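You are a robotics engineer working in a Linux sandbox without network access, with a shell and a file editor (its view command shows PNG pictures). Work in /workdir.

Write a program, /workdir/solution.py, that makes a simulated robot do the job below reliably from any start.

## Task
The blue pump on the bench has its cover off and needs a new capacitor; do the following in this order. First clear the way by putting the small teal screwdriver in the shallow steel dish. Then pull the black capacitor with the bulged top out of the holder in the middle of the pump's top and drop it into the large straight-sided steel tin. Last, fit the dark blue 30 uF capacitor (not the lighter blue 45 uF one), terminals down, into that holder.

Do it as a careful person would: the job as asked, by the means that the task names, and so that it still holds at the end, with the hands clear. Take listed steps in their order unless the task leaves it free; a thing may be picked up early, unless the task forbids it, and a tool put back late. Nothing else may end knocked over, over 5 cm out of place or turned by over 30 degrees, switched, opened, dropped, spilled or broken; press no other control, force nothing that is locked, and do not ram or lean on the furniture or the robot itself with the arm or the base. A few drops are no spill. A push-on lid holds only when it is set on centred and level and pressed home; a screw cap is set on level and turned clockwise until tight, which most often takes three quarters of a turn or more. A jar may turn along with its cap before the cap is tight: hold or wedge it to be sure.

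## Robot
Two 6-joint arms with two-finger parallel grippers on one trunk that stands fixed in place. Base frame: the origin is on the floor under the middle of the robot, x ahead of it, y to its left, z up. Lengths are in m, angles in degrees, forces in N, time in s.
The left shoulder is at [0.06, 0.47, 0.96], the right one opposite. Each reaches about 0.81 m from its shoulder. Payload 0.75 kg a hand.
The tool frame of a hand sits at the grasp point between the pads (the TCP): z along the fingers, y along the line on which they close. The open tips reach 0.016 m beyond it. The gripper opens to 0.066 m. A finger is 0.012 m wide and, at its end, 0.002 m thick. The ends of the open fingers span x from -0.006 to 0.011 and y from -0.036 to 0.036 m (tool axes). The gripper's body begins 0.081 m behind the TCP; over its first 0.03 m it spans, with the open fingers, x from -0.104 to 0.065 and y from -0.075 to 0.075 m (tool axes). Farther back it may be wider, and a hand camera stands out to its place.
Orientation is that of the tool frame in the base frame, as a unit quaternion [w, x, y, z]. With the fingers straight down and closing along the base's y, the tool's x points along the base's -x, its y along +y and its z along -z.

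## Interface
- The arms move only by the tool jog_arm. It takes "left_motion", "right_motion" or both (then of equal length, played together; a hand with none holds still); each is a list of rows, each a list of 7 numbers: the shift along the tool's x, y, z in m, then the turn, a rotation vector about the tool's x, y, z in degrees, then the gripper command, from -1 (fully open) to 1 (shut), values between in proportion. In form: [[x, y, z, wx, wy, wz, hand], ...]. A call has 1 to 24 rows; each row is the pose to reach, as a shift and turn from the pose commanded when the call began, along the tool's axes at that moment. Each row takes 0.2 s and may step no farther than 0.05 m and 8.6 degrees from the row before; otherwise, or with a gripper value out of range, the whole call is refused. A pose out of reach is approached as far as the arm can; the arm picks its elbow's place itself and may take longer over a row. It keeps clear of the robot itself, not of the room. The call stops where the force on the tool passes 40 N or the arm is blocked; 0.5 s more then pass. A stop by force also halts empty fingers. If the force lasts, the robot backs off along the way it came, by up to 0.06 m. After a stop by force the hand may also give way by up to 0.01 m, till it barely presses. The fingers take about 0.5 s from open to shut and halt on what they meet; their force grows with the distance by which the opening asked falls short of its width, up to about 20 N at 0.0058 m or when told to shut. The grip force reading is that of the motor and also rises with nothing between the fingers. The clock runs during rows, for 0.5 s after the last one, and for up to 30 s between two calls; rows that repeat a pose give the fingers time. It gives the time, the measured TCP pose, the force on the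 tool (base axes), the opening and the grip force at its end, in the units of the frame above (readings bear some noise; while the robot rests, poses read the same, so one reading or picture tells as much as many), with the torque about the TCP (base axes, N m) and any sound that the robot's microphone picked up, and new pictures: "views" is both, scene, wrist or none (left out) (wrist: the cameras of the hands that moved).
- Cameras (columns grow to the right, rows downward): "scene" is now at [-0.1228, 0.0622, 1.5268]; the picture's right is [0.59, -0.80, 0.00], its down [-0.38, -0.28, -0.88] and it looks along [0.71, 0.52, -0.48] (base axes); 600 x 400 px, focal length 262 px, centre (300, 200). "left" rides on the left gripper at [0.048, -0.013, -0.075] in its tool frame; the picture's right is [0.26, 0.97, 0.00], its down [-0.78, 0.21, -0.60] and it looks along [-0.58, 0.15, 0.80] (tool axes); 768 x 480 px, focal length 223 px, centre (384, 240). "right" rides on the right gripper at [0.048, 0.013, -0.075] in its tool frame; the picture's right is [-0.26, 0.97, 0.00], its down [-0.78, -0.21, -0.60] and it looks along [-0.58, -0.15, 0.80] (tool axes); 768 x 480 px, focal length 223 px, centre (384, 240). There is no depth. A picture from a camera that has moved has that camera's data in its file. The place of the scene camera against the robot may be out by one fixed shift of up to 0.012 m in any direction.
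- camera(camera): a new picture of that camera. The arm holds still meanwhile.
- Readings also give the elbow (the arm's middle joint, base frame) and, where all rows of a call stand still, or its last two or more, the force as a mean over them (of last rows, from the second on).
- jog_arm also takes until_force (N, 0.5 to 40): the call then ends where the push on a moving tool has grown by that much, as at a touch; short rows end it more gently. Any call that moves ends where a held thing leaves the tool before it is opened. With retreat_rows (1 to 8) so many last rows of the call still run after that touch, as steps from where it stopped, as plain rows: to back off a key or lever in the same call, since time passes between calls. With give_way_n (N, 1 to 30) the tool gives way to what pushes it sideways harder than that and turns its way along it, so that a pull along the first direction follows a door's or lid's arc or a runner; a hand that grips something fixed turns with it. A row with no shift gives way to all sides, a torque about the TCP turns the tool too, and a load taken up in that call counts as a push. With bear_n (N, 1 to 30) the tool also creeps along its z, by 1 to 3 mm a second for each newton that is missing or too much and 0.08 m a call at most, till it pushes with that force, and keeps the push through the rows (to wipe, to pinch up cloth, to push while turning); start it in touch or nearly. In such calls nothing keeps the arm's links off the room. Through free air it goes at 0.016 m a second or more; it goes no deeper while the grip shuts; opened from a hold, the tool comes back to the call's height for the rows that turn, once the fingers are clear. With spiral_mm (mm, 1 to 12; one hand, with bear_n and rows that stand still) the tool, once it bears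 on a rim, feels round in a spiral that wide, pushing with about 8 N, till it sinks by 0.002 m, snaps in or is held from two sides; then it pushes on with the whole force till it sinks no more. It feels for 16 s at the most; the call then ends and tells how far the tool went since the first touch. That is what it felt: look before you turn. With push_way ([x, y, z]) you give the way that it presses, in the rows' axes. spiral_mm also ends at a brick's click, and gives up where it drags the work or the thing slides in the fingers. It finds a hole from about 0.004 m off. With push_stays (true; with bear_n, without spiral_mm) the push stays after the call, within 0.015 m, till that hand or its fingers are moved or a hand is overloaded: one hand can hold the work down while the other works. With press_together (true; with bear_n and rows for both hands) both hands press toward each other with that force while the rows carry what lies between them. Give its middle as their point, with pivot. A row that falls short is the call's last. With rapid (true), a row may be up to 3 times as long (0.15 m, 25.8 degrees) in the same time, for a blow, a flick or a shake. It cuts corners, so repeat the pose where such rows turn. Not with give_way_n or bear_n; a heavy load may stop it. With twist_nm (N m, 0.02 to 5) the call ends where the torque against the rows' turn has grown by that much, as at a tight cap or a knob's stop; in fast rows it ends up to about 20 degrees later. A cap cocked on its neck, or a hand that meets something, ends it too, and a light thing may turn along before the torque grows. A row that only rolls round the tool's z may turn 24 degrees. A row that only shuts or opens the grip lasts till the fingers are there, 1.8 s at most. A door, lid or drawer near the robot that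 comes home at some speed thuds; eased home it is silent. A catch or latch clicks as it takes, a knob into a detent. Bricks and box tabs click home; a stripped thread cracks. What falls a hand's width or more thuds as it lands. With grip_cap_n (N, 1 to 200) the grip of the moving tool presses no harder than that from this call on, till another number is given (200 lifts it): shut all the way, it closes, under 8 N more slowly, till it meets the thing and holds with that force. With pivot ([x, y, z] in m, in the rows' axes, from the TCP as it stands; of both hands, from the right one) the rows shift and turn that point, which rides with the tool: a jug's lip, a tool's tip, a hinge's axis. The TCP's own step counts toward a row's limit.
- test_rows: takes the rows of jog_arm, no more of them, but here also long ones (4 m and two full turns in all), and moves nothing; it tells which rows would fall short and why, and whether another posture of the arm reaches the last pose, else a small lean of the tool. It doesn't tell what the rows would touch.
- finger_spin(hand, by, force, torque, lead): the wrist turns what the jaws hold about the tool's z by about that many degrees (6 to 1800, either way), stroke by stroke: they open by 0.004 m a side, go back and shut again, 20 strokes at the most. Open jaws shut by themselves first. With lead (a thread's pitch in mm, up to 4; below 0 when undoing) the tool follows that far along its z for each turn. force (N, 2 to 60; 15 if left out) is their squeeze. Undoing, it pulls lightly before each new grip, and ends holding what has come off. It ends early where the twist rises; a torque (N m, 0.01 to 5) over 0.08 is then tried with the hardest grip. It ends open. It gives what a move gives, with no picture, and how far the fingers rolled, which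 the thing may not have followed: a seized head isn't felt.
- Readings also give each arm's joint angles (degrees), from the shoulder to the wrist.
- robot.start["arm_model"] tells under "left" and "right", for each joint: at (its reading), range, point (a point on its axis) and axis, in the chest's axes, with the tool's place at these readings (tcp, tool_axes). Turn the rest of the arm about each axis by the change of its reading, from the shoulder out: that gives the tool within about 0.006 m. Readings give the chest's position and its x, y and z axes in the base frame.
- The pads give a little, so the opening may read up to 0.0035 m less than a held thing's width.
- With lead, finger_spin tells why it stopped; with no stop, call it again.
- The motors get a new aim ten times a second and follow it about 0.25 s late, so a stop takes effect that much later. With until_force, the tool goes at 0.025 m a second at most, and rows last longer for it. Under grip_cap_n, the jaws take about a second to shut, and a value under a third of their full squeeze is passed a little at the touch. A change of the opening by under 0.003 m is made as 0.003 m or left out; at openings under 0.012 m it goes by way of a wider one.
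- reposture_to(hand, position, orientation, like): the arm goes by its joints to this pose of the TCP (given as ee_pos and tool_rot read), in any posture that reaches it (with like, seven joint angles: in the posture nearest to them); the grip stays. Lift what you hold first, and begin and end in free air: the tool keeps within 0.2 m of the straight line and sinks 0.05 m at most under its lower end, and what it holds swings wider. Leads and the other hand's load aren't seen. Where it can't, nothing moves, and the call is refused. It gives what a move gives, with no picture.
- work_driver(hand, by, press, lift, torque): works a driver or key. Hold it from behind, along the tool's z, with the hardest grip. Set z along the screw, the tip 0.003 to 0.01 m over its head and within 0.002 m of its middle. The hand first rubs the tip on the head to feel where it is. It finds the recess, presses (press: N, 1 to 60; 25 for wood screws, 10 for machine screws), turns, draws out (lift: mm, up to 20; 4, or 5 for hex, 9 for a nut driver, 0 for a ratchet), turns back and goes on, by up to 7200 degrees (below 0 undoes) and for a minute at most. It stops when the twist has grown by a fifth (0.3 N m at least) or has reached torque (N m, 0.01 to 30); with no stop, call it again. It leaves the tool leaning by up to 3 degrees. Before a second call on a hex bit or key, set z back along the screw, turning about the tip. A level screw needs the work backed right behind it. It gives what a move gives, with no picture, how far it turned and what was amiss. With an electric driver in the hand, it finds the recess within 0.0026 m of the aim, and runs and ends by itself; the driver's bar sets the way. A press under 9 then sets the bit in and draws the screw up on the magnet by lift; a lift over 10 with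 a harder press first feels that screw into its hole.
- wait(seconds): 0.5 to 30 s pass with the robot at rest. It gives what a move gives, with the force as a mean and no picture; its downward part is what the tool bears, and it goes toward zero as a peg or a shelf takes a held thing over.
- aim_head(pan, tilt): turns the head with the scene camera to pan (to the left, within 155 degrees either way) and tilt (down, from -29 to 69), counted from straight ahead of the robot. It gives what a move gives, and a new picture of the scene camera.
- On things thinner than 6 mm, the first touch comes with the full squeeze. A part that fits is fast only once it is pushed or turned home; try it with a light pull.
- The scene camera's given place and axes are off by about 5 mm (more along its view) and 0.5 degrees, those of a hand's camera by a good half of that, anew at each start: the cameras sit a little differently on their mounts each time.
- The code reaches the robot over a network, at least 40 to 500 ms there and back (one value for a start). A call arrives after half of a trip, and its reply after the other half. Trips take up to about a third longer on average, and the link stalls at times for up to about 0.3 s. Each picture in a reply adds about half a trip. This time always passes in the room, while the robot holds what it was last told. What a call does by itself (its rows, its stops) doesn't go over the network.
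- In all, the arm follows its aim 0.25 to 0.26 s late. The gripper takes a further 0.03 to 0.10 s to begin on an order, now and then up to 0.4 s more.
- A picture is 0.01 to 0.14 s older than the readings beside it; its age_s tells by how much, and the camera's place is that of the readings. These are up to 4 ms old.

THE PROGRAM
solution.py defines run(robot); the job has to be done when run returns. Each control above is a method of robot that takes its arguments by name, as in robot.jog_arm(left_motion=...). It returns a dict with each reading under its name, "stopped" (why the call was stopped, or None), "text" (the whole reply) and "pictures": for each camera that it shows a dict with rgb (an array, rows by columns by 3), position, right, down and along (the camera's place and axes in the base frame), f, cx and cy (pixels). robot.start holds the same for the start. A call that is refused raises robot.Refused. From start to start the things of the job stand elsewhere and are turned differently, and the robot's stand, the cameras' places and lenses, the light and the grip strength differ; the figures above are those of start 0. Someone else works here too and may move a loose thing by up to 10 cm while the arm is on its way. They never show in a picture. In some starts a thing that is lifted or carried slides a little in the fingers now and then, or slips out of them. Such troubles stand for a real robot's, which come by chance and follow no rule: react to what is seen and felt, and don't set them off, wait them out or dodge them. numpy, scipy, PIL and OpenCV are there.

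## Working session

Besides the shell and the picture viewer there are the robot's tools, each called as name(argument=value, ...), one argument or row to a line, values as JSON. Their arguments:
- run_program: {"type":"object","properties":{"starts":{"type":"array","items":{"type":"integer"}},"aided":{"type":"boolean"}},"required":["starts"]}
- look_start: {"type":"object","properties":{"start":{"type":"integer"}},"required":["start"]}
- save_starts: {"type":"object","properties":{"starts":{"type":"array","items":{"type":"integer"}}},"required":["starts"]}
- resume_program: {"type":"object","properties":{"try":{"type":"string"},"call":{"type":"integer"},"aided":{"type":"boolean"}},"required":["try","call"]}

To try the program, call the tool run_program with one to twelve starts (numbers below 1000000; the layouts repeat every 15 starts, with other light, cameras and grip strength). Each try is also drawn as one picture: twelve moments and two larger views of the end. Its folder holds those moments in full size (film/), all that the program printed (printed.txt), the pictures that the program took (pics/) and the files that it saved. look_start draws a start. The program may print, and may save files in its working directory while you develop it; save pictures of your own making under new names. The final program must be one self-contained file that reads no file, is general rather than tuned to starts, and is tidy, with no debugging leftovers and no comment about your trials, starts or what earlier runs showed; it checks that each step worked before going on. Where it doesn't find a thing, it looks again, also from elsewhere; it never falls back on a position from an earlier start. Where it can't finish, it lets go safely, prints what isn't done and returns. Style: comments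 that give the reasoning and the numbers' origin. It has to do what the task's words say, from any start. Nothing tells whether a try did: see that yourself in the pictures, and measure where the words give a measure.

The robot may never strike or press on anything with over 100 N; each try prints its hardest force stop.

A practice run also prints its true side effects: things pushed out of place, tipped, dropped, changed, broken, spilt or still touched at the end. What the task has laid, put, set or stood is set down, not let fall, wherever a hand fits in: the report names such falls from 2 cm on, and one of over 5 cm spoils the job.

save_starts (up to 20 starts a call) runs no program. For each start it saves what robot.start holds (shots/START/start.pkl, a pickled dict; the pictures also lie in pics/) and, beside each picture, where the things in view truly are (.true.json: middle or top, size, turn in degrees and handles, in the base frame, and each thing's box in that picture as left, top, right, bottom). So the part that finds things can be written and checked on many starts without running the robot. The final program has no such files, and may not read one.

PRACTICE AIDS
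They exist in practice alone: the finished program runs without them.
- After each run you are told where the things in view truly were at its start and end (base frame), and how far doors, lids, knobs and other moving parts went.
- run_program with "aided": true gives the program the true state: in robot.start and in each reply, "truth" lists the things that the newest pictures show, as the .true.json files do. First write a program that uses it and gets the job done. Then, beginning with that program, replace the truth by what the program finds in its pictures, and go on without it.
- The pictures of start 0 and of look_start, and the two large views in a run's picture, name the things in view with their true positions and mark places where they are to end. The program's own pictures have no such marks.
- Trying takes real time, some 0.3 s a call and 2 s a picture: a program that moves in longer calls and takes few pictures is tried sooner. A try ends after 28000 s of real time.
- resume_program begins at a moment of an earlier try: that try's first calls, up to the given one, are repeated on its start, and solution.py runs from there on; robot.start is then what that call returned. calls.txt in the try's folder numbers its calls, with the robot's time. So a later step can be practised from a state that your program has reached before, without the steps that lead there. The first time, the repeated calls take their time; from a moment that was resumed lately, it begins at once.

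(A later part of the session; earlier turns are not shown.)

View /workdir/pics/z0.png

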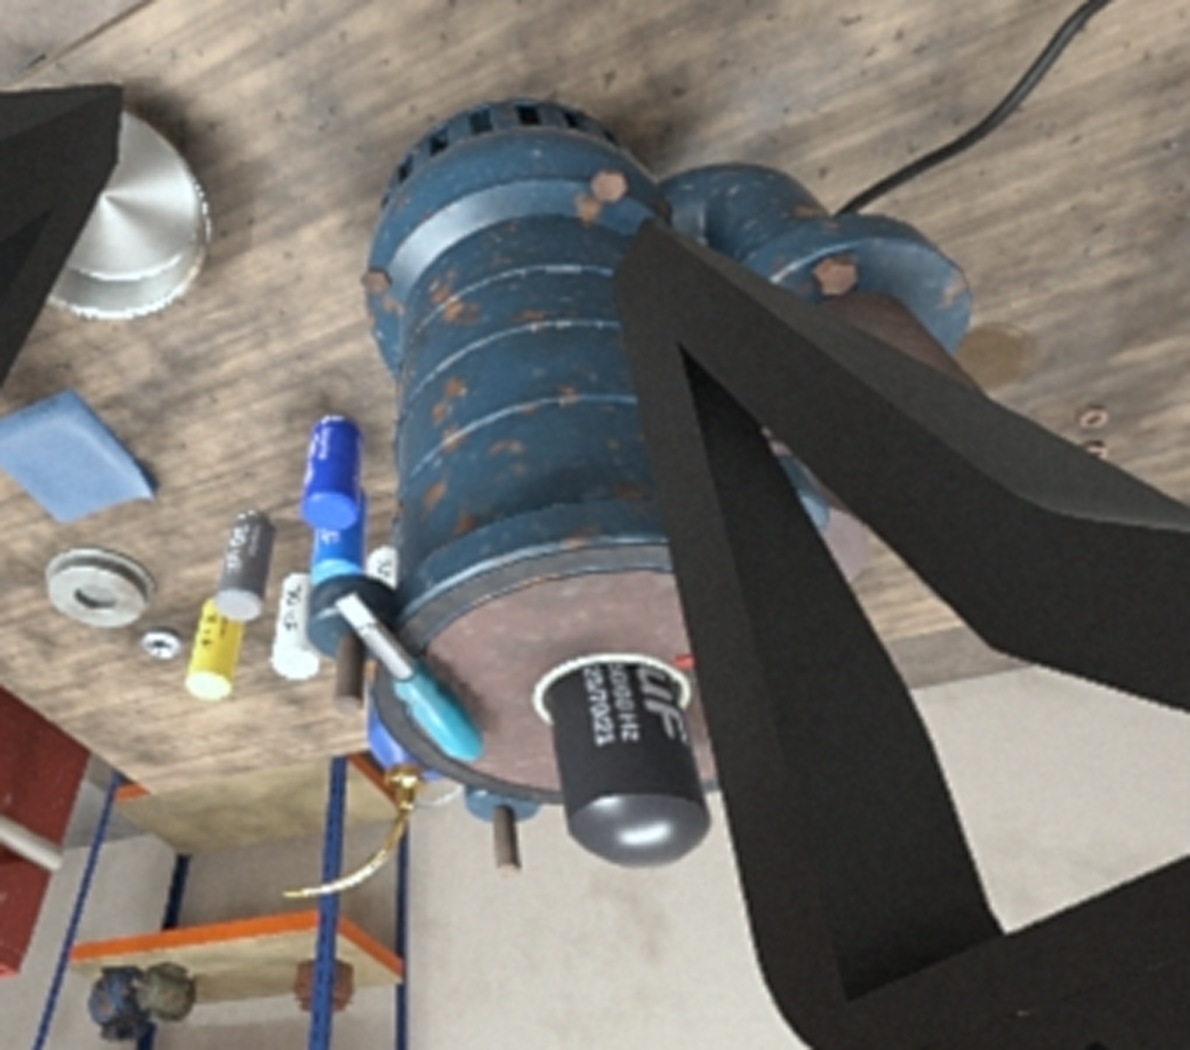

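View /workdir/pics/z1.png

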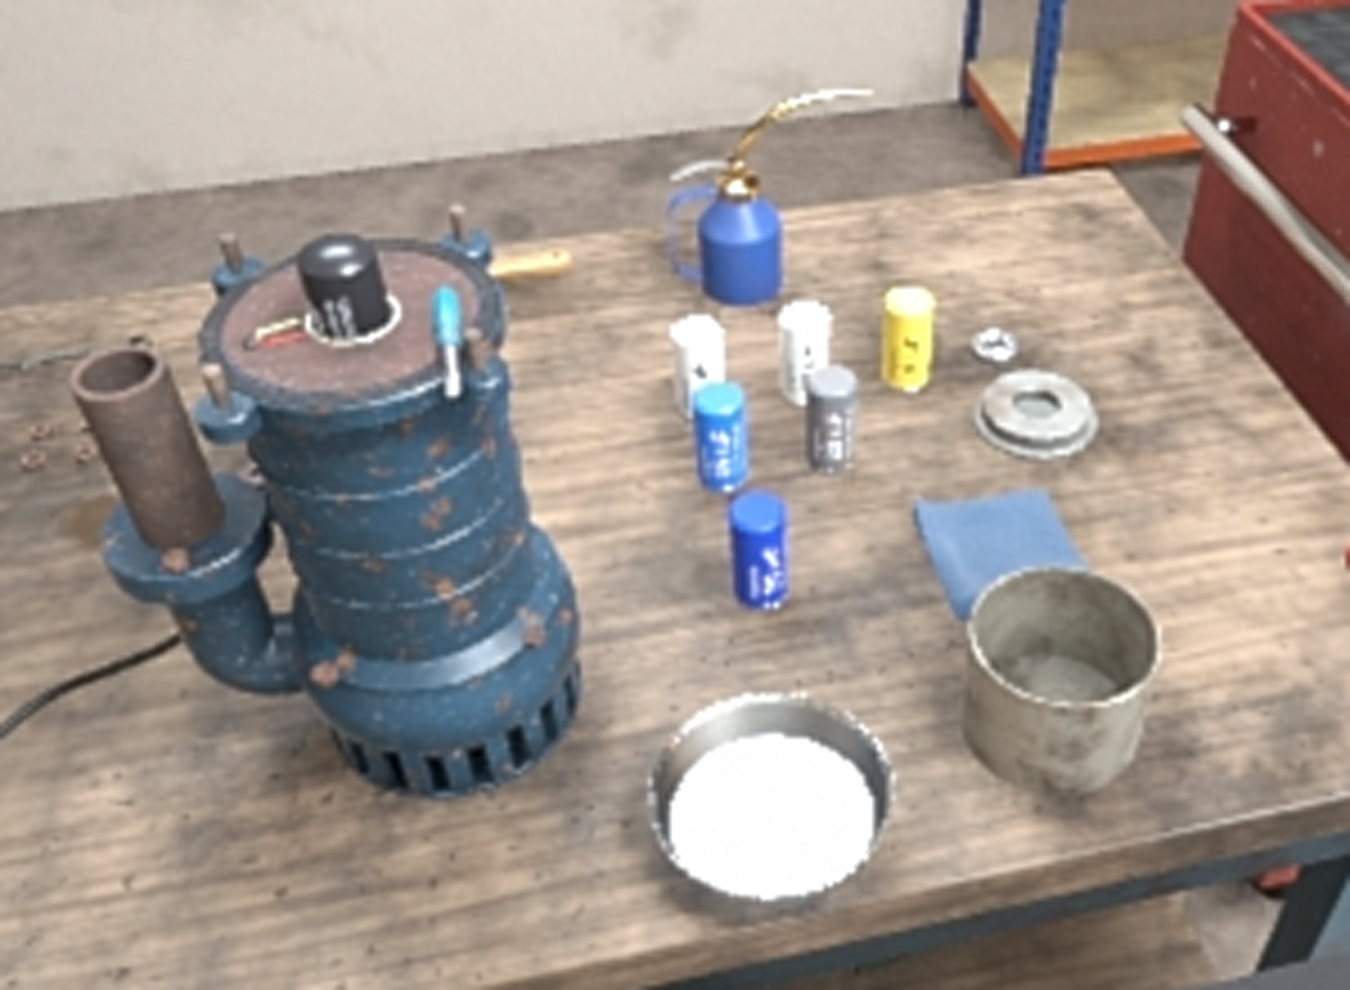

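View /workdir/pics/ov12.png

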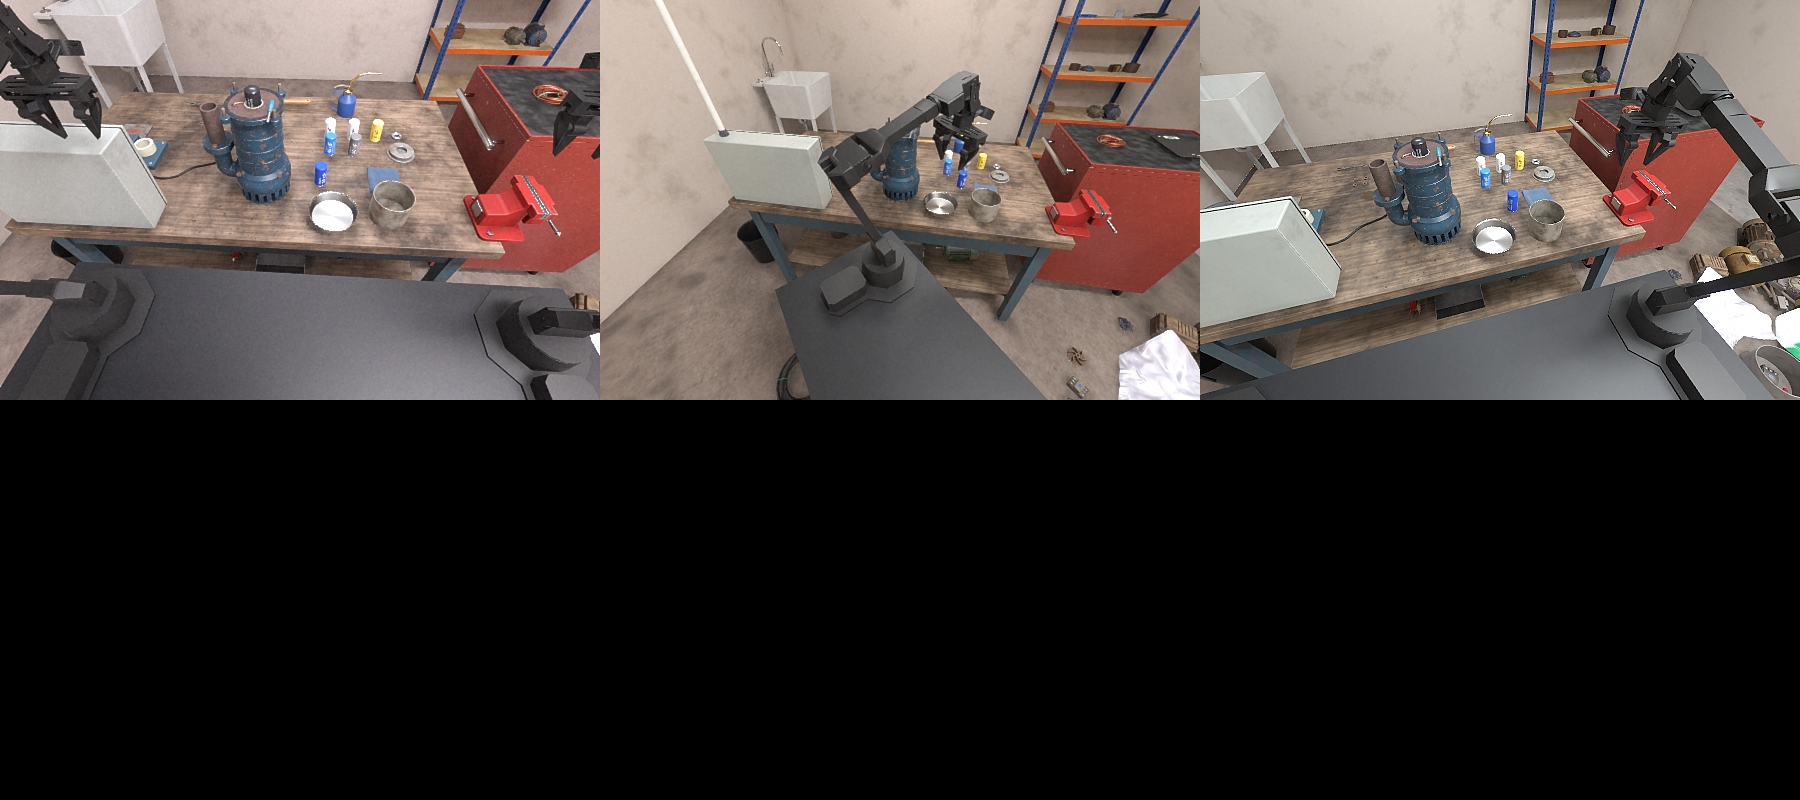

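look_start(
  start=1,
)

```text
t: 0.0
left_ee_pos: [0.3003, 0.4697, 1.1579]
left_tool_rot: [-0.003, -0.001, 1.0, -0.001]
left_wrist_force: [-0.6, 0.8, -0.3]
left_moment: [0.03, -0.05, 0.01]
left_gripper_width: 0.0661
left_gripper_force: 0.1
left_joint angles: [0.0, -19.2, 0.0, 90.8, 0.1, 108.9, 0.1]
left_elbow: [0.0168, 0.4701, 1.2631]
right_ee_pos: [0.3006, -0.4702, 1.1577]
right_tool_rot: [-0.004, 0.001, 1.0, -0.001]
right_wrist_force: [0.2, -0.4, -1.1]
right_moment: [-0.01, -0.05, -0.05]
right_gripper_width: 0.0661
right_gripper_force: 0.1
right_joint angles: [0.0, -19.2, 0.0, 90.8, -0.1, 108.9, 0.0]
right_elbow: [0.0178, -0.4699, 1.263]
chest position: [-0.0, 0.0001, 0.9599]
chest axes: [[1.0, 0.0, 0.0], [0.0, 1.0, 0.0], [0.0, 0.0, 1.0]]
head pan, tilt: [0.7, 44.2]
pictures: runs/002_start1/pics/000_scene.png, runs/002_start1/pics/000_right.png, runs/002_start1/pics/000_left.png
```

```bash
cd /workdir; ls -R . | grep -v "^000\|^$" | head -40; python3 -c "
import json
for s in [1,3,8,14,4]:
  for c in ['scene','left','right']:
    print(s,c,[t['name'] for t in json.load(open(f'shots/{s}/pics/000_{c}.true.json'))['things']])
"
```

```text
.:
ov.py
pics
runs
shots
start0
./pics:
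ov0.png
ov12.png
ov6.png
z0.png
z1.png
./runs:
002_start1
./runs/002_start1:
pics
./runs/002_start1/pics:
./shots:
0
1
10
11
12
13
14
2
3
4
5
6
7
8
9
./shots/0:
pics
start.pkl
./shots/0/pics:
./shots/1:
pics
start.pkl
1 scene ['small screwdriver', 'nut dish', 'bulged capacitor', 'scrap tin', 'new dark blue thirty microfarad capacitor', 'vice jaw', 'blue pump cord']
1 left ['small screwdriver', 'nut dish', 'bulged capacitor', 'scrap tin', 'new dark blue thirty microfarad capacitor', 'vice jaw', 'blue pump cord']
1 right ['small screwdriver', 'nut dish', 'bulged capacitor', 'scrap tin', 'new dark blue thirty microfarad capacitor', 'vice jaw', 'blue pump cord']
3 scene ['small screwdriver', 'nut dish', 'bulged capacitor', 'scrap tin', 'new dark blue thirty microfarad capacitor', 'vice jaw', 'blue pump cord']
3 left ['small screwdriver', 'nut dish', 'bulged capacitor', 'scrap tin', 'new dark blue thirty microfarad capacitor', 'vice jaw', 'blue pump cord']
3 right ['small screwdriver', 'nut dish', 'bulged capacitor', 'scrap tin', 'new dark blue thirty microfarad capacitor', 'vice jaw', 'blue pump cord']
8 scene ['small screwdriver', 'nut dish', 'bulged capacitor', 'scrap tin', 'new dark blue thirty microfarad capacitor']
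8 left ['small screwdriver', 'nut dish', 'bulged capacitor', 'scrap tin', 'new dark blue thirty microfarad capacitor']
8 right ['small screwdriver', 'nut dish', 'bulged capacitor', 'scrap tin', 'new dark blue thirty microfarad capacitor']
14 scene ['small screwdriver', 'nut dish', 'bulged capacitor', 'scrap tin', 'new dark blue thirty microfarad capacitor']
14 left ['small screwdriver', 'nut dish', 'bulged capacitor', 'scrap tin', 'new dark blue thirty microfarad capacitor']
14 right ['small screwdriver', 'nut dish', 'bulged capacitor', 'scrap tin', 'new dark blue thirty microfarad capacitor']
4 scene ['small screwdriver', 'nut dish', 'bulged capacitor', 'scrap tin', 'new dark blue thirty microfarad capacitor', 'vice jaw', 'vice screw bar', 'blue submersible pump', 'blue pump cord']
4 left ['small screwdriver', 'nut dish', 'bulged capacitor', 'scrap tin', 'new dark blue thirty microfarad capacitor', 'vice jaw', 'vice screw bar', 'blue submersible pump', 'blue pump cord']
4 right ['small screwdriver', 'nut dish', 'bulged capacitor', 'scrap tin', 'new dark blue thirty microfarad capacitor', 'vice jaw', 'vice screw bar', 'blue submersible pump', 'blue pump cord']
```

View /workdir/runs/002_start1/pics/000_scene.png

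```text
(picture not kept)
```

View /workdir/runs/002_start1/pics/000_left.png

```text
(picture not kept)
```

```bash
mkdir -p /workdir/dev; cd /workdir; cat > dev/base.py <<'E'
import numpy as np, pickle, cv2
from scipy.spatial.transform import Rotation as Rot
def quat(q): return Rot.from_quat([q[1],q[2],q[3],q[0]]).as_matrix()
def toquat(R):
    x,y,z,w=Rot.from_matrix(R).as_quat(); return [w,x,y,z]
def rv(v): return Rot.from_rotvec(np.asarray(v,float)).as_matrix()
def logR(R): return Rot.from_matrix(R).as_rotvec()
def aim(yaw,pitch,roll=0):
    y,p=np.radians([yaw,pitch])
    z=np.array([np.cos(y)*np.cos(p),np.sin(y)*np.cos(p),-np.sin(p)])
    yy=np.array([-np.sin(y),np.cos(y),0.])
    return np.c_[np.cross(yy,z),yy,z]@rv([0,0,np.radians(roll)])
class Bot:
    def __init__(s,robot,tag='r'):
        s.r=robot; s.last=robot.start; s.log=[('start',{},robot.start)]; s.tag=tag
        s.grip={h:1-2*min(robot.start[h+'_gripper_width'],.066)/.066 if robot.start[h+'_gripper_force']<3 else 1. for h in('left','right')}
    def call(s,name,**kw):
        o=getattr(s.r,name)(**kw); s.log.append((name,kw,o))
        if 'left_ee_pos' in o: s.last=o
        return o
    def save(s): pickle.dump(s.log,open(s.tag+'_log.pkl','wb'))
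    def pose(s,h): return np.array(s.last[h+'_ee_pos']),quat(s.last[h+'_tool_rot'])
    def show(s,h,msg=''):
        o=s.last
        print(msg,'t',o['t'],h,o[h+'_ee_pos'],'F',o[h+'_wrist_force'],'M',o[h+'_moment'],'w',o[h+'_gripper_width'],o[h+'_gripper_force'],'q',o[h+'_joint angles'],'stop',o['stopped'])
    def go(s,h,p=None,R=None,grip=None,step=.03,ang=6.,hold=1,views='none',**kw):
        p0,R0=s.pose(h)
        p=p0 if p is None else np.array(p,float); R=R0 if R is None else R
        if grip is not None: s.grip[h]=grip
        d=R0.T@(p-p0); w=np.degrees(logR(R0.T@R))
        n=int(max(1,np.ceil(np.linalg.norm(d)/step),np.ceil(np.linalg.norm(w)/ang)))
        if n+hold>24:
            f=20/n
            s.go(h,p0+f*(p-p0),R0@rv(np.radians(w)*f),step=step*1.01,ang=ang*1.01,hold=0)
            return s.go(h,p,R,step=step,ang=ang,hold=hold,views=views,**kw)
        rows=[[*(d*min(1,(i+1)/n)),*(w*min(1,(i+1)/n)),s.grip[h]] for i in range(n+hold)]
        if views!='none': kw['views']=views
        o=s.call('jog_arm',**{h+'_motion':[[float(x) for x in r] for r in rows]},**kw)
        p1,R1=s.pose(h)
        print('  go',h,'err mm',np.round((p1-p)*1e3,1),'deg',np.round(np.degrees(logR(R1@R.T)),1),'q',o[h+'_joint angles'],'F',o[h+'_wrist_force'],'w',o[h+'_gripper_width'],o[h+'_gripper_force'],o['stopped'],'t',o['t'])
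        return o
E
cat > solution.py <<'E'
import sys,os
sys.path.insert(0,'/workdir')
from dev.base import *
def run(robot):
    print(os.getcwd(), os.listdir('.'))
    b=Bot(robot)
    h='left'
    T={t['name']:t for t in robot.start['truth']} if isinstance(robot.start['truth'],list) else robot.start['truth']
    print(robot.start['truth'])
    # show gripper to the head camera
    o=b.go(h,[.3,.47,1.3])
    print(o['text'])
    o=b.go(h,[.3,.1,1.35],aim(-60,20))
    o=b.go(h,[.3,.1,1.35],aim(-60,20))
    b.call('aim_head',pan=25,tilt=20)
    o=b.go(h,[.15,-.05,1.35],aim(-90,0))
    o=b.go(h,[.15,-.05,1.35],aim(-90,0))
    b.call('aim_head',pan=15,tilt=25)
    for roll in (45,90,135,-45,-90):
        b.go(h,[.15,-.05,1.35],aim(-90,0,roll*.5))
        b.go(h,[.15,-.05,1.35],aim(-90,0,roll),views='scene')
    b.go(h,[.15,-.05,1.35],aim(-90,0,0))
    P=np.array([.52,.07,1.1])
    for yaw,pitch,d,dz in [(-40,45,.17,.0),(-40,45,.12,.0),(-40,60,.12,.0),(-10,45,.12,0),(-60,45,.12,0),(-40,30,.1,0.02),(-40,30,.06,0.02)]:
        R=aim(yaw,pitch)
        p=P-R[:,2]*d+[0,0,dz]
        b.go(h,p,R); b.go(h,p,R); o=b.go(h,p,R,views='both')
    print(o['truth'])
    b.save()
E
```

```text
(no output)
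```

run_program(
  starts=[1],
  aided=true,
)

```text
start 1: the program ran to its end; ended at 66 s after 40 calls; force stops 0; side effects: none; picture: runs/003_start1/film.png
truly, at the start (base frame, m): small screwdriver middle [0.475, 0.021, 1.1], turned 180.0 degrees; nut dish middle [0.379, -0.133, 0.801], turned 3.0 degrees; bulged capacitor middle [0.52, 0.07, 1.094], turned 130.0 degrees; scrap tin middle [0.406, -0.333, 0.825], turned -50.0 degrees; new dark blue thirty microfarad capacitor middle [0.556, -0.172, 0.822], turned 130.0 degrees; vice jaw middle [0.42, -0.705, 0.85], slid to 0.0 (shut 0.0, open 0.08); blue pump cord middle [0.569, 0.25, 0.897]
truly, at the end (base frame, m): small screwdriver middle [0.475, 0.021, 1.1], turned 180.0 degrees; nut dish middle [0.379, -0.133, 0.801], turned 3.0 degrees; bulged capacitor middle [0.52, 0.07, 1.094], turned 130.0 degrees; scrap tin middle [0.406, -0.333, 0.825], turned -50.0 degrees; new dark blue thirty microfarad capacitor middle [0.556, -0.172, 0.822], turned 130.0 degrees; blue submersible pump middle [0.522, 0.109, 0.947], turned 90.0 degrees; blue pump cord middle [0.569, 0.25, 0.897]; blue pump impeller middle [0.52, 0.07, 0.807], turned to 0.0 degrees (shut 0.0, open 360.0); vice jaw middle [0.42, -0.705, 0.85], slid to 0.0 (shut 0.0, open 0.08)
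truly, parts that move: vice jaw slides from 0 (shut) to 80 (open) mm: 0 at the start, 0 to 0 on the way, 0 at the end; blue pump impeller turns from 0 (shut) to 360 (open) degrees: 0 at the start, 0 to 0 on the way, 0 at the end
eg [-0.1 -0.1 -0.3] q [30.2, 10.6, 0.0, 63.3, 22.6, 66.9, -31.6] F [-12.6, 8.4, -10.7] w 0.0661 0.1 None t 58.2
  go left err mm [ 0.1 -0.3 -1.8] deg [ 0.2  0.2 -0.2] q [30.5, 10.9, 0.0, 63.2, 22.3, 66.9, -31.4] F [-15.9, 10.5, -12.4] w 0.0661 0.1 None t 59.1
  go left err mm [  6.4  -4.2 -12.9] deg [1.1 1.  0.3] q [41.7, 0.1, 0.0, 89.5, -3.2, 31.9, 3.6] F [14.6, -11.4, 7.3] w 0.0661 0.1 None t 61.0
  go left err mm [-0.7 -0.1  0.6] deg [-0.1 -0.1  0.1] q [41.9, -1.9, 0.0, 90.2, -3.4, 31.7, 3.9] F [14.1, -11.5, 7.9] w 0.0661 0.1 None t 62.0
  go left err mm [-1.8 -1.4  0.7] deg [-0.3 -0.  -0.4] q [41.9, -1.9, 0.0, 90.3, -2.2, 31.5, 2.8] F [8.4, -10.5, 5.6] w 0.0661 0.0 None t 62.9
  go left err mm [-6.9  5.4  9.7] deg [-0.4 -0.6  0.1] q [41.8, 2.9, 0.0, 86.9, -3.3, 29.6, 3.6] F [-12.7, 9.7, -6.6] w 0.0661 0.0 None t 64.2
  go left err mm [ 0.8 -0.8  0.4] deg [-0.1 -0.1  0. ] q [41.6, 5.1, 0.0, 85.6, -2.9, 29.3, 3.2] F [-13.6, 10.4, -8.4] w 0.0661 0.1 None t 65.2
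  go left err mm [ 1.6 -0.4  0.7] deg [ 0.1 -0.2 -0. ] q [41.5, 5.1, 0.0, 85.5, -2.8, 29.3, 3.0] F [-7.9, 6.3, -4.4] w 0.0661 0.0 None t 66.1
[{'name': 'small screwdriver', 'centre': [0.475, 0.021, 1.1], 'size': [0.089, 0.014, 0.014], 'yaw': 180.0, 'tilt': 9, 'foot_top_z': [1.092, 1.108]}, {'name': 'nut dish', 'centre': [0.379, -0.133, 0.801], 'size': [0.15, 0.146, 0.042], 'yaw': 3.0, 'tilt': 0, 'foot_top_z': [0.78, 0.822]}, {'name': 'bulged capacitor', 'centre': [0.52, 0.07, 1.094], 'size': [0.041, 0.041, 0.09], 'yaw': 130.0, 'tilt': 0, 'foot_top_z': [1.049, 1.139]}, {'name': 'scrap tin', 'centre': [0.406, -0.333, 0.825], 'size': [0.12, 0.12, 0.09], 'yaw': -50.0, 'tilt': 0, 'foot_top_z': [0.78, 0.87]}, {'name': 'new dark blue thirty microfarad capacitor', 'centre': [0.556, -0.172, 0.822], 'size': [0.04, 0.04, 0.085], 'yaw': 130.0, 'tilt': 0, 'foot_top_z': [0.78, 0.865]}, {'name': 'blue submersible pump', 'centre': [0.522, 0.109, 0.947], 'size': [0.258, 0.184, 0.335], 'yaw': 90.0, 'tilt': 0, 'foot_top_z': [0.78, 1.115]}, {'name': 'blue pump cord', 'centre': [0.569, 0.25, 0.897], 'corners': [[0.466, 0.45, 0.91], [0.614, 0.07, 1.063], [0.659, 0.085, 1.026], [0.466, 0.45, 0.92]], 'top_z': 1.063}, {'name': 'blue pump impeller', 'centre': [0.52, 0.07, 0.807], 'moves': 'turns', 'axis': [0.0, 0.0, 1.0], 'pivot': [0.52, 0.07, 0.8], 'now': 0.0, 'shut_open': [0.0, 360.0]}, {'name': 'vice jaw', 'centre': [0.42, -0.705, 0.85], 'moves': 'slides', 'axis': [0.0, -1.0, 0.0], 'now': 0.0, 'shut_open': [0.0, 0.08]}]
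```

```bash
cd /workdir/runs/003_start1; ls . pics; cut -c1-250 printed.txt; head -20 calls.txt
```

```text
.:
calls.txt
film
film.png
pics
printed.txt
r_log.pkl
solution.py

pics:
000_left.json
000_left.png
000_right.json
000_right.png
000_scene.json
000_scene.png
005_scene.json
005_scene.png
008_scene.json
008_scene.png
010_scene.json
010_scene.png
012_scene.json
012_scene.png
014_scene.json
014_scene.png
018_scene.json
018_scene.png
020_scene.json
020_scene.png
025_left.json
025_left.png
025_scene.json
025_scene.png
028_left.json
028_left.png
028_scene.json
028_scene.png
031_left.json
031_left.png
031_scene.json
031_scene.png
034_left.json
034_left.png
034_scene.json
034_scene.png
037_left.json
037_left.png
037_scene.json
037_scene.png
040_left.json
040_left.png
040_scene.json
040_scene.png
043_left.json
043_left.png
043_scene.json
043_scene.png
/workdir/runs/003_start1 ['.link', 'solution.py', 'printed.txt', 'pics']
[{'name': 'small screwdriver', 'centre': [0.475, 0.021, 1.1], 'size': [0.089, 0.014, 0.014], 'yaw': 180.0, 'tilt': 9, 'foot_top_z': [1.092, 1.108]}, {'name': 'nut dish', 'centre': [0.379, -0.133, 0.801], 'size': [0.15, 0.146, 0.042], 'yaw': 3.0, 'til
  go left err mm [ -1.4  -0.7 -59.4] deg [ 0.  -0.6  0. ] q [0.1, -12.3, 0.0, 66.8, 0.1, 125.4, 0.2] F [-9.9, 0.5, -17.6] w 0.0661 0.1 None t 1.4
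t: 1.4
left_ee_pos: [0.2986, 0.4693, 1.2406]
left_tool_rot: [0.002, -0.001, 1.0, -0.001]
left_wrist_force: [-9.9, 0.5, -17.6]
left_moment: [-0.02, -0.41, -0.01]
left_gripper_width: 0.0661
left_gripper_force: 0.1
left_joint angles: [0.1, -12.3, 0.0, 66.8, 0.1, 125.4, 0.2]
left_elbow: [0.054, 0.4701, 1.2659]
left hand out of reach, approached as far as the arm can: row 4 (row 4: joint 5 at its end (1 is at the shoulder); short by 0.031 m and 0.0 degrees)
right_ee_pos: [0.3006, -0.4702, 1.1577]
right_tool_rot: [-0.004, 0.001, 1.0, -0.001]
right_wrist_force: [-1.0, -0.5, -1.1]
right_moment: [0.01, -0.31, -0.03]
right_gripper_width: 0.0661
right_gripper_force: 0.0
right_joint angles: [0.0, -19.2, 0.0, 90.8, -0.1, 108.9, 0.0]
right_elbow: [0.0178, -0.4699, 1.263]
left joints allow a turn about the tool's z of: [170.0, -170.0]
chest position: [-0.0, 0.0001, 0.9599]
chest axes: [[1.0, 0.0, 0.0], [0.0, 1.0, 0.0], [0.0, 0.0, 1.0]]
head pan, tilt: [0.7, 44.2]
  go left err mm [-1.6  0.6 -1.3] deg [0.7 0.2 0.3] q [55.4, -12.1, 0.0, 71.3, 5.0, 51.7, -4.8] F [-2.9, 6.3, -4.6] w 0.0661 0.0 None t 5.2
  go left err mm [-1.3 -2.8 -0.1] deg [ 0.1 -0.2 -0.3] q [55.3, -11.8, 0.0, 71.3, 6.0, 50.8, -5.8] F [-1.3, 0.2, 1.7] w 0.0661 0.1 None t 6.1
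  go left err mm [ 0.8  2.3 -3.5] deg [ 0.6 -0.3 -0. ] q [74.1, -3.1, 0.0, 76.6, 44.2, 23.2, -42.3] F [-5.3, 13.4, -10.3] w 0.0661 0.2 None t 9.7
  go left err mm [ 0.4  0.2 -0.3] deg [-0.1  0.  -0.1] q [74.2, -2.6, 0.0, 75.8, 44.8, 23.0, -42.5] F [-2.8, 12.0, -8.2] w 0.0661 0.0 None t 10.7
  go left err mm [ 0.9 -1.9  0.7] deg [-0.2  0.1 -0.2] q [74.2, -2.2, 0.0, 75.2, 44.5, 23.0, -64.5] F [-3.1, 10.9, -9.2] w 0.0661 0.1 None t 13.6
  go left err mm [ 0.9 -2.  -0.4] deg [0.1 0.2 0.1] q [74.3, -2.2, 0.0, 75.2, 43.3, 23.0, -85.8] F [0.8, -0.7, 0.5] w 0.0661 0.1 None t 15.1
  go left err mm [ 0.4 -2.9 -3.2] deg [ 0.2 -0.2  0. ] q [74.4, -2.2, 0.0, 75.7, 43.9, 22.8, -86.9] F [3.5, -10.3, 9.3] w 0.0661 0.0 None t 16.1
  go left err mm [-0.9 -3.  -4.2] deg [ 0.4  0.4 -0.2] q [74.5, -2.2, 0.0, 75.7, 43.8, 22.9, -131.3] F [0.3, -4.8, 0.0] w 0.0661 0.1 None t 18.5
  go left err mm [-0.3 -2.9 -4.1] deg [ 0.5 -0.6 -0.1] q [74.5, -2.3, 0.0, 75.7, 43.7, 22.9, -109.7] F [1.9, -9.9, 4.2] w 0.0661 0.1 None t 20.1
  go left err mm [ 1.1 -0.7 -1.8] deg [0.3 0.6 0.2] q [74.3, -2.5, 0.0, 75.7, 43.3, 22.9, -175.5] F [-0.7, -4.8, -3.4] w 0.0661 0.3 None t 23.3
  go left err mm [ 1.4  0.4 -0. ] deg [ 0.1 -0.3  0.3] q [74.1, -2.6, 0.0, 75.6, 43.5, 23.1, -59.7] F [2.0, -4.6, -4.2] w 0.0661 0.0 None t 27.9
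  go left err mm [-0.5  0.7  1.5] deg [-0.4  0.3 -0.3] q [74.2, -2.7, 0.0, 75.6, 45.1, 23.1, -19.9] F [1.1, -4.5, -0.9] w 0.0661 0.1 None t 30.1
  go left err mm [0.2 0.6 0.2] deg [ 0.3 -0.2  0.2] q [74.3, -2.7, 0.0, 75.6, 43.0, 23.1, 4.1] F [2.0, -3.1, -2.5] w 0.0661 0.1 None t 31.7
  go left err mm [-1.2  0.6  1. ] deg [-0.  -0.2  0.1] q [74.5, -2.7, 0.0, 75.6, 43.0, 22.9, 4.1] F [2.6, -4.9, 0.9] w 0.0661 0.0 None t 32.7
  go left err mm [-1.   0.9  3.1] deg [-0.6  0.  -0.2] q [74.3, -2.8, 0.0, 75.6, 44.8, 22.8, 47.6] F [2.1, -7.6, 4.3] w 0.0661 0.2 None t 35.1
  go left err mm [ 1.   1.6 -0.2] deg [0.2 0.1 0.1] q [74.1, -2.8, 0.0, 75.8, 43.8, 23.4, -41.4] F [-2.1, 1.6, -4.4] w 0.0661 0.0 None t 39.1
  go left err mm [-2.8  2.4  4.7] deg [-1.4  0.1 -0.3] q [41.2, 0.3, 0.0, 69.3, 0.2, 64.6, 1.4] F [-12.1, 10.4, -15.7] w 0.0661 0.1 None t 42.5
  go left err mm [1.  1.7 0.1] deg [0.1 0.2 0.3] q [41.5, 1.4, 0.0, 68.4, -1.3, 65.5, 1.8] F [-11.4, 9.8, -12.7] w 0.0661 0.0 None t 43.4
  go left err mm [-0.1  0.3  0.4] deg [0.1 0.2 0.2] q [41.8, 1.4, 0.0, 68.3, -1.5, 65.5, 2.1] F [-6.7, 8.2, -7.7] w 0.0661 0.1 None t 44.4
  go left err mm [-1.6 -1.4  5.6] deg [-0.4 -0.6 -0.2] q [41.9, 6.3, 0.0, 68.5, -1.5, 59.6, 1.8] F [1.7, -3.3, 9.2] w 0.0661 0.0 None t 45.6
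  go left err mm [-0.2 -0.5 -0.4] deg [ 0.  -0.2 -0.2] q [41.6, 6.5, 0.0, 69.2, -1.3, 59.3, 1.5] F [2.4, -3.3, 8.0] w 0.0661 0.0 None t 46.6
  go left err mm [ 0.1 -0.3 -1.1] deg [-0.1  0.1  0. ] q [41.6, 6.5, 0.0, 69.3, -1.3, 59.3, 1.9] F [2.6, -1.6, 8.2] w 0.0661 0.2 None t 47.6
  go left err mm [ 0.3  1.2 -7.1] deg [-0.5 -0.8  0.1] q [41.3, 33.6, 0.0, 16.8, -0.8, 98.8, 1.0] F [-11.3, 9.5, -9.9] w 0.0661 0.0 None t 48.8
  go left err mm [-0.   1.6 -6.6] deg [-0.5 -0.7  0.1] q [41.3, 34.2, 0.0, 15.3, -0.8, 99.7, 1.0] F [-9.2, 8.2, -6.6] w 0.0661 0.1 None t 49.6
  go left err mm [ 0.5  1.5 -8.6] deg [-0.2 -0.4  0.1] q [41.3, 34.3, 0.0, 15.7, -0.8, 99.7, 1.0] F [-5.0, 4.0, -2.3] w 0.0661 0.1 None t 50.5
  go left err mm [  3.2  -4.9 -15.2] deg [ 1.2  0.8 -0.1] q [56.6, 19.2, 0.0, 53.4, -31.8, 76.6, 44.9] F [15.4, -21.5, 14.0] w 0.0661 0.1 None t 52.6
  go left err mm [-0.  -0.3 -3.8] deg [0.6 0.3 0. ] q [56.7, 18.1, 0.0, 53.1, -31.9, 77.3, 44.7] F [-0.3, 2.9, -10.1] w 0.0661 0.0 None t 53.6
  go left err mm [-0.9  0.7  0.7] deg [0.  0.  0.1] q [56.7, 17.7, 0.0, 53.0, -31.9, 77.2, 44.8] F [6.5, -10.2, 2.4] w 0.0661 0.1 None t 54.5
  go left err mm [-5.   6.2 18.1] deg [-1.9 -1.2  0.3] q [29.7, 8.7, 0.0, 63.7, 23.6, 66.4, -31.5] F [-17.1, 8.6, -14.3] w 0.0661 0.0 None t 57.2
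  go left err mm [-0.1  1.5  1.1] deg [-0.1 -0.1 -0.3] q [30.2, 10.6, 0.0, 63.3, 22.6, 66.9, -31.6] F [-12.6, 8.4, -10.7] w 0.0661 0.1 None t 58.2
  go left err mm [ 0.1 -0.3 -1.8] deg [ 0.2  0.2 -0.2] q [30.5, 10.9, 0.0, 63.2, 22.3, 66.9, -31.4] F [-15.9, 10.5, -12.4] w 0.0661 0.1 None t 59.1
  go left err mm [  6.4  -4.2 -12.9] deg [1.1 1.  0.3] q [41.7, 0.1, 0.0, 89.5, -3.2, 31.9, 3.6] F [14.6, -11.4, 7.3] w 0.0661 0.1 None t 61.0
  go left err mm [-0.7 -0.1  0.6] deg [-0.1 -0.1  0.1] q [41.9, -1.9, 0.0, 90.2, -3.4, 31.7, 3.9] F [14.1, -11.5, 7.9] w 0.0661 0.1 None t 62.0
  go left err mm [-1.8 -1.4  0.7] deg [-0.3 -0.  -0.4] q [41.9, -1.9, 0.0, 90.3, -2.2, 31.5, 2.8] F [8.4, -10.5, 5.6] w 0.0661 0.0 None t 62.9
  go left err mm [-6.9  5.4  9.7] deg [-0.4 -0.6  0.1] q [41.8, 2.9, 0.0, 86.9, -3.3, 29.6, 3.6] F [-12.7, 9.7, -6.6] w 0.0661 0.0 None t 64.2
  go left err mm [ 0.8 -0.8  0.4] deg [-0.1 -0.1  0. ] q [41.6, 5.1, 0.0, 85.6, -2.9, 29.3, 3.2] F [-13.6, 10.4, -8.4] w 0.0661 0.1 None t 65.2
  go left err mm [ 1.6 -0.4  0.7] deg [ 0.1 -0.2 -0. ] q [41.5, 5.1, 0.0, 85.5, -2.8, 29.3, 3.0] F [-7.9, 6.3, -4.4] w 0.0661 0.0 None t 66.1
[{'name': 'small screwdriver', 'centre': [0.475, 0.021, 1.1], 'size': [0.089, 0.014, 0.014], 'yaw': 180.0, 'tilt': 9, 'foot_top_z': [1.092, 1.108]}, {'name': 'nut dish', 'centre': [0.379, -0.133, 0.801], 'size': [0.15, 0.146, 0.042], 'yaw': 3.0, 'til
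1 1.4 s jog_arm
2 5.2 s jog_arm
3 6.1 s jog_arm
4 7.5 s aim_head
5 9.7 s jog_arm
6 10.7 s jog_arm
7 11.9 s aim_head
8 13.6 s jog_arm
9 15.1 s jog_arm
10 16.1 s jog_arm
11 18.5 s jog_arm
12 20.1 s jog_arm
13 23.3 s jog_arm
14 27.9 s jog_arm
15 30.1 s jog_arm
16 31.7 s jog_arm
17 32.7 s jog_arm
18 35.1 s jog_arm
19 39.1 s jog_arm
20 42.5 s jog_arm
```

View /workdir/runs/003_start1/film.png

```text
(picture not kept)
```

```bash
cd /workdir; cat > dev/mont.py <<'E'
import sys,cv2,numpy as np
def mont(files,out,cols=2,crop=None,scale=1.):
    ims=[]
    for f in files:
        a=cv2.imread(f) if isinstance(f,str) else f[...,::-1].copy()
        if crop: a=a[crop[1]:crop[3],crop[0]:crop[2]]
        a=cv2.resize(a,None,fx=scale,fy=scale,interpolation=cv2.INTER_CUBIC if scale>1 else cv2.INTER_AREA)
        if isinstance(f,str): cv2.putText(a,f.split('/')[-1][:-4],(4,14),0,.5,(0,255,0),1)
        ims.append(a)
    H=max(i.shape[0] for i in ims);W=max(i.shape[1] for i in ims)
    ims=[cv2.copyMakeBorder(i,0,H-i.shape[0],0,W-i.shape[1],0) for i in ims]
    while len(ims)%cols: ims.append(ims[0]*0)
    cv2.imwrite(out,np.vstack([np.hstack(ims[i:i+cols]) for i in range(0,len(ims),cols)]))
if __name__=='__main__':
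    import argparse
    p=argparse.ArgumentParser();p.add_argument('f',nargs='+');p.add_argument('-o',default='/workdir/pics/m.png');p.add_argument('-c',type=int,default=2);p.add_argument('-r',type=int,nargs=4);p.add_argument('-s',type=float,default=1)
    a=p.parse_args();mont(a.f,a.o,a.c,a.r,a.s)
E
P=runs/003_start1/pics; python3 dev/mont.py $P/025_left.png $P/028_left.png $P/031_left.png $P/034_left.png $P/040_left.png $P/043_left.png -o pics/m.png; python3 dev/mont.py $P/008_scene.png $P/010_scene.png $P/012_scene.png $P/014_scene.png $P/018_scene.png $P/020_scene.png -o pics/m2.png -c 3 -r 260 130 480 370 -s 2.5
```

```text
(no output)
```

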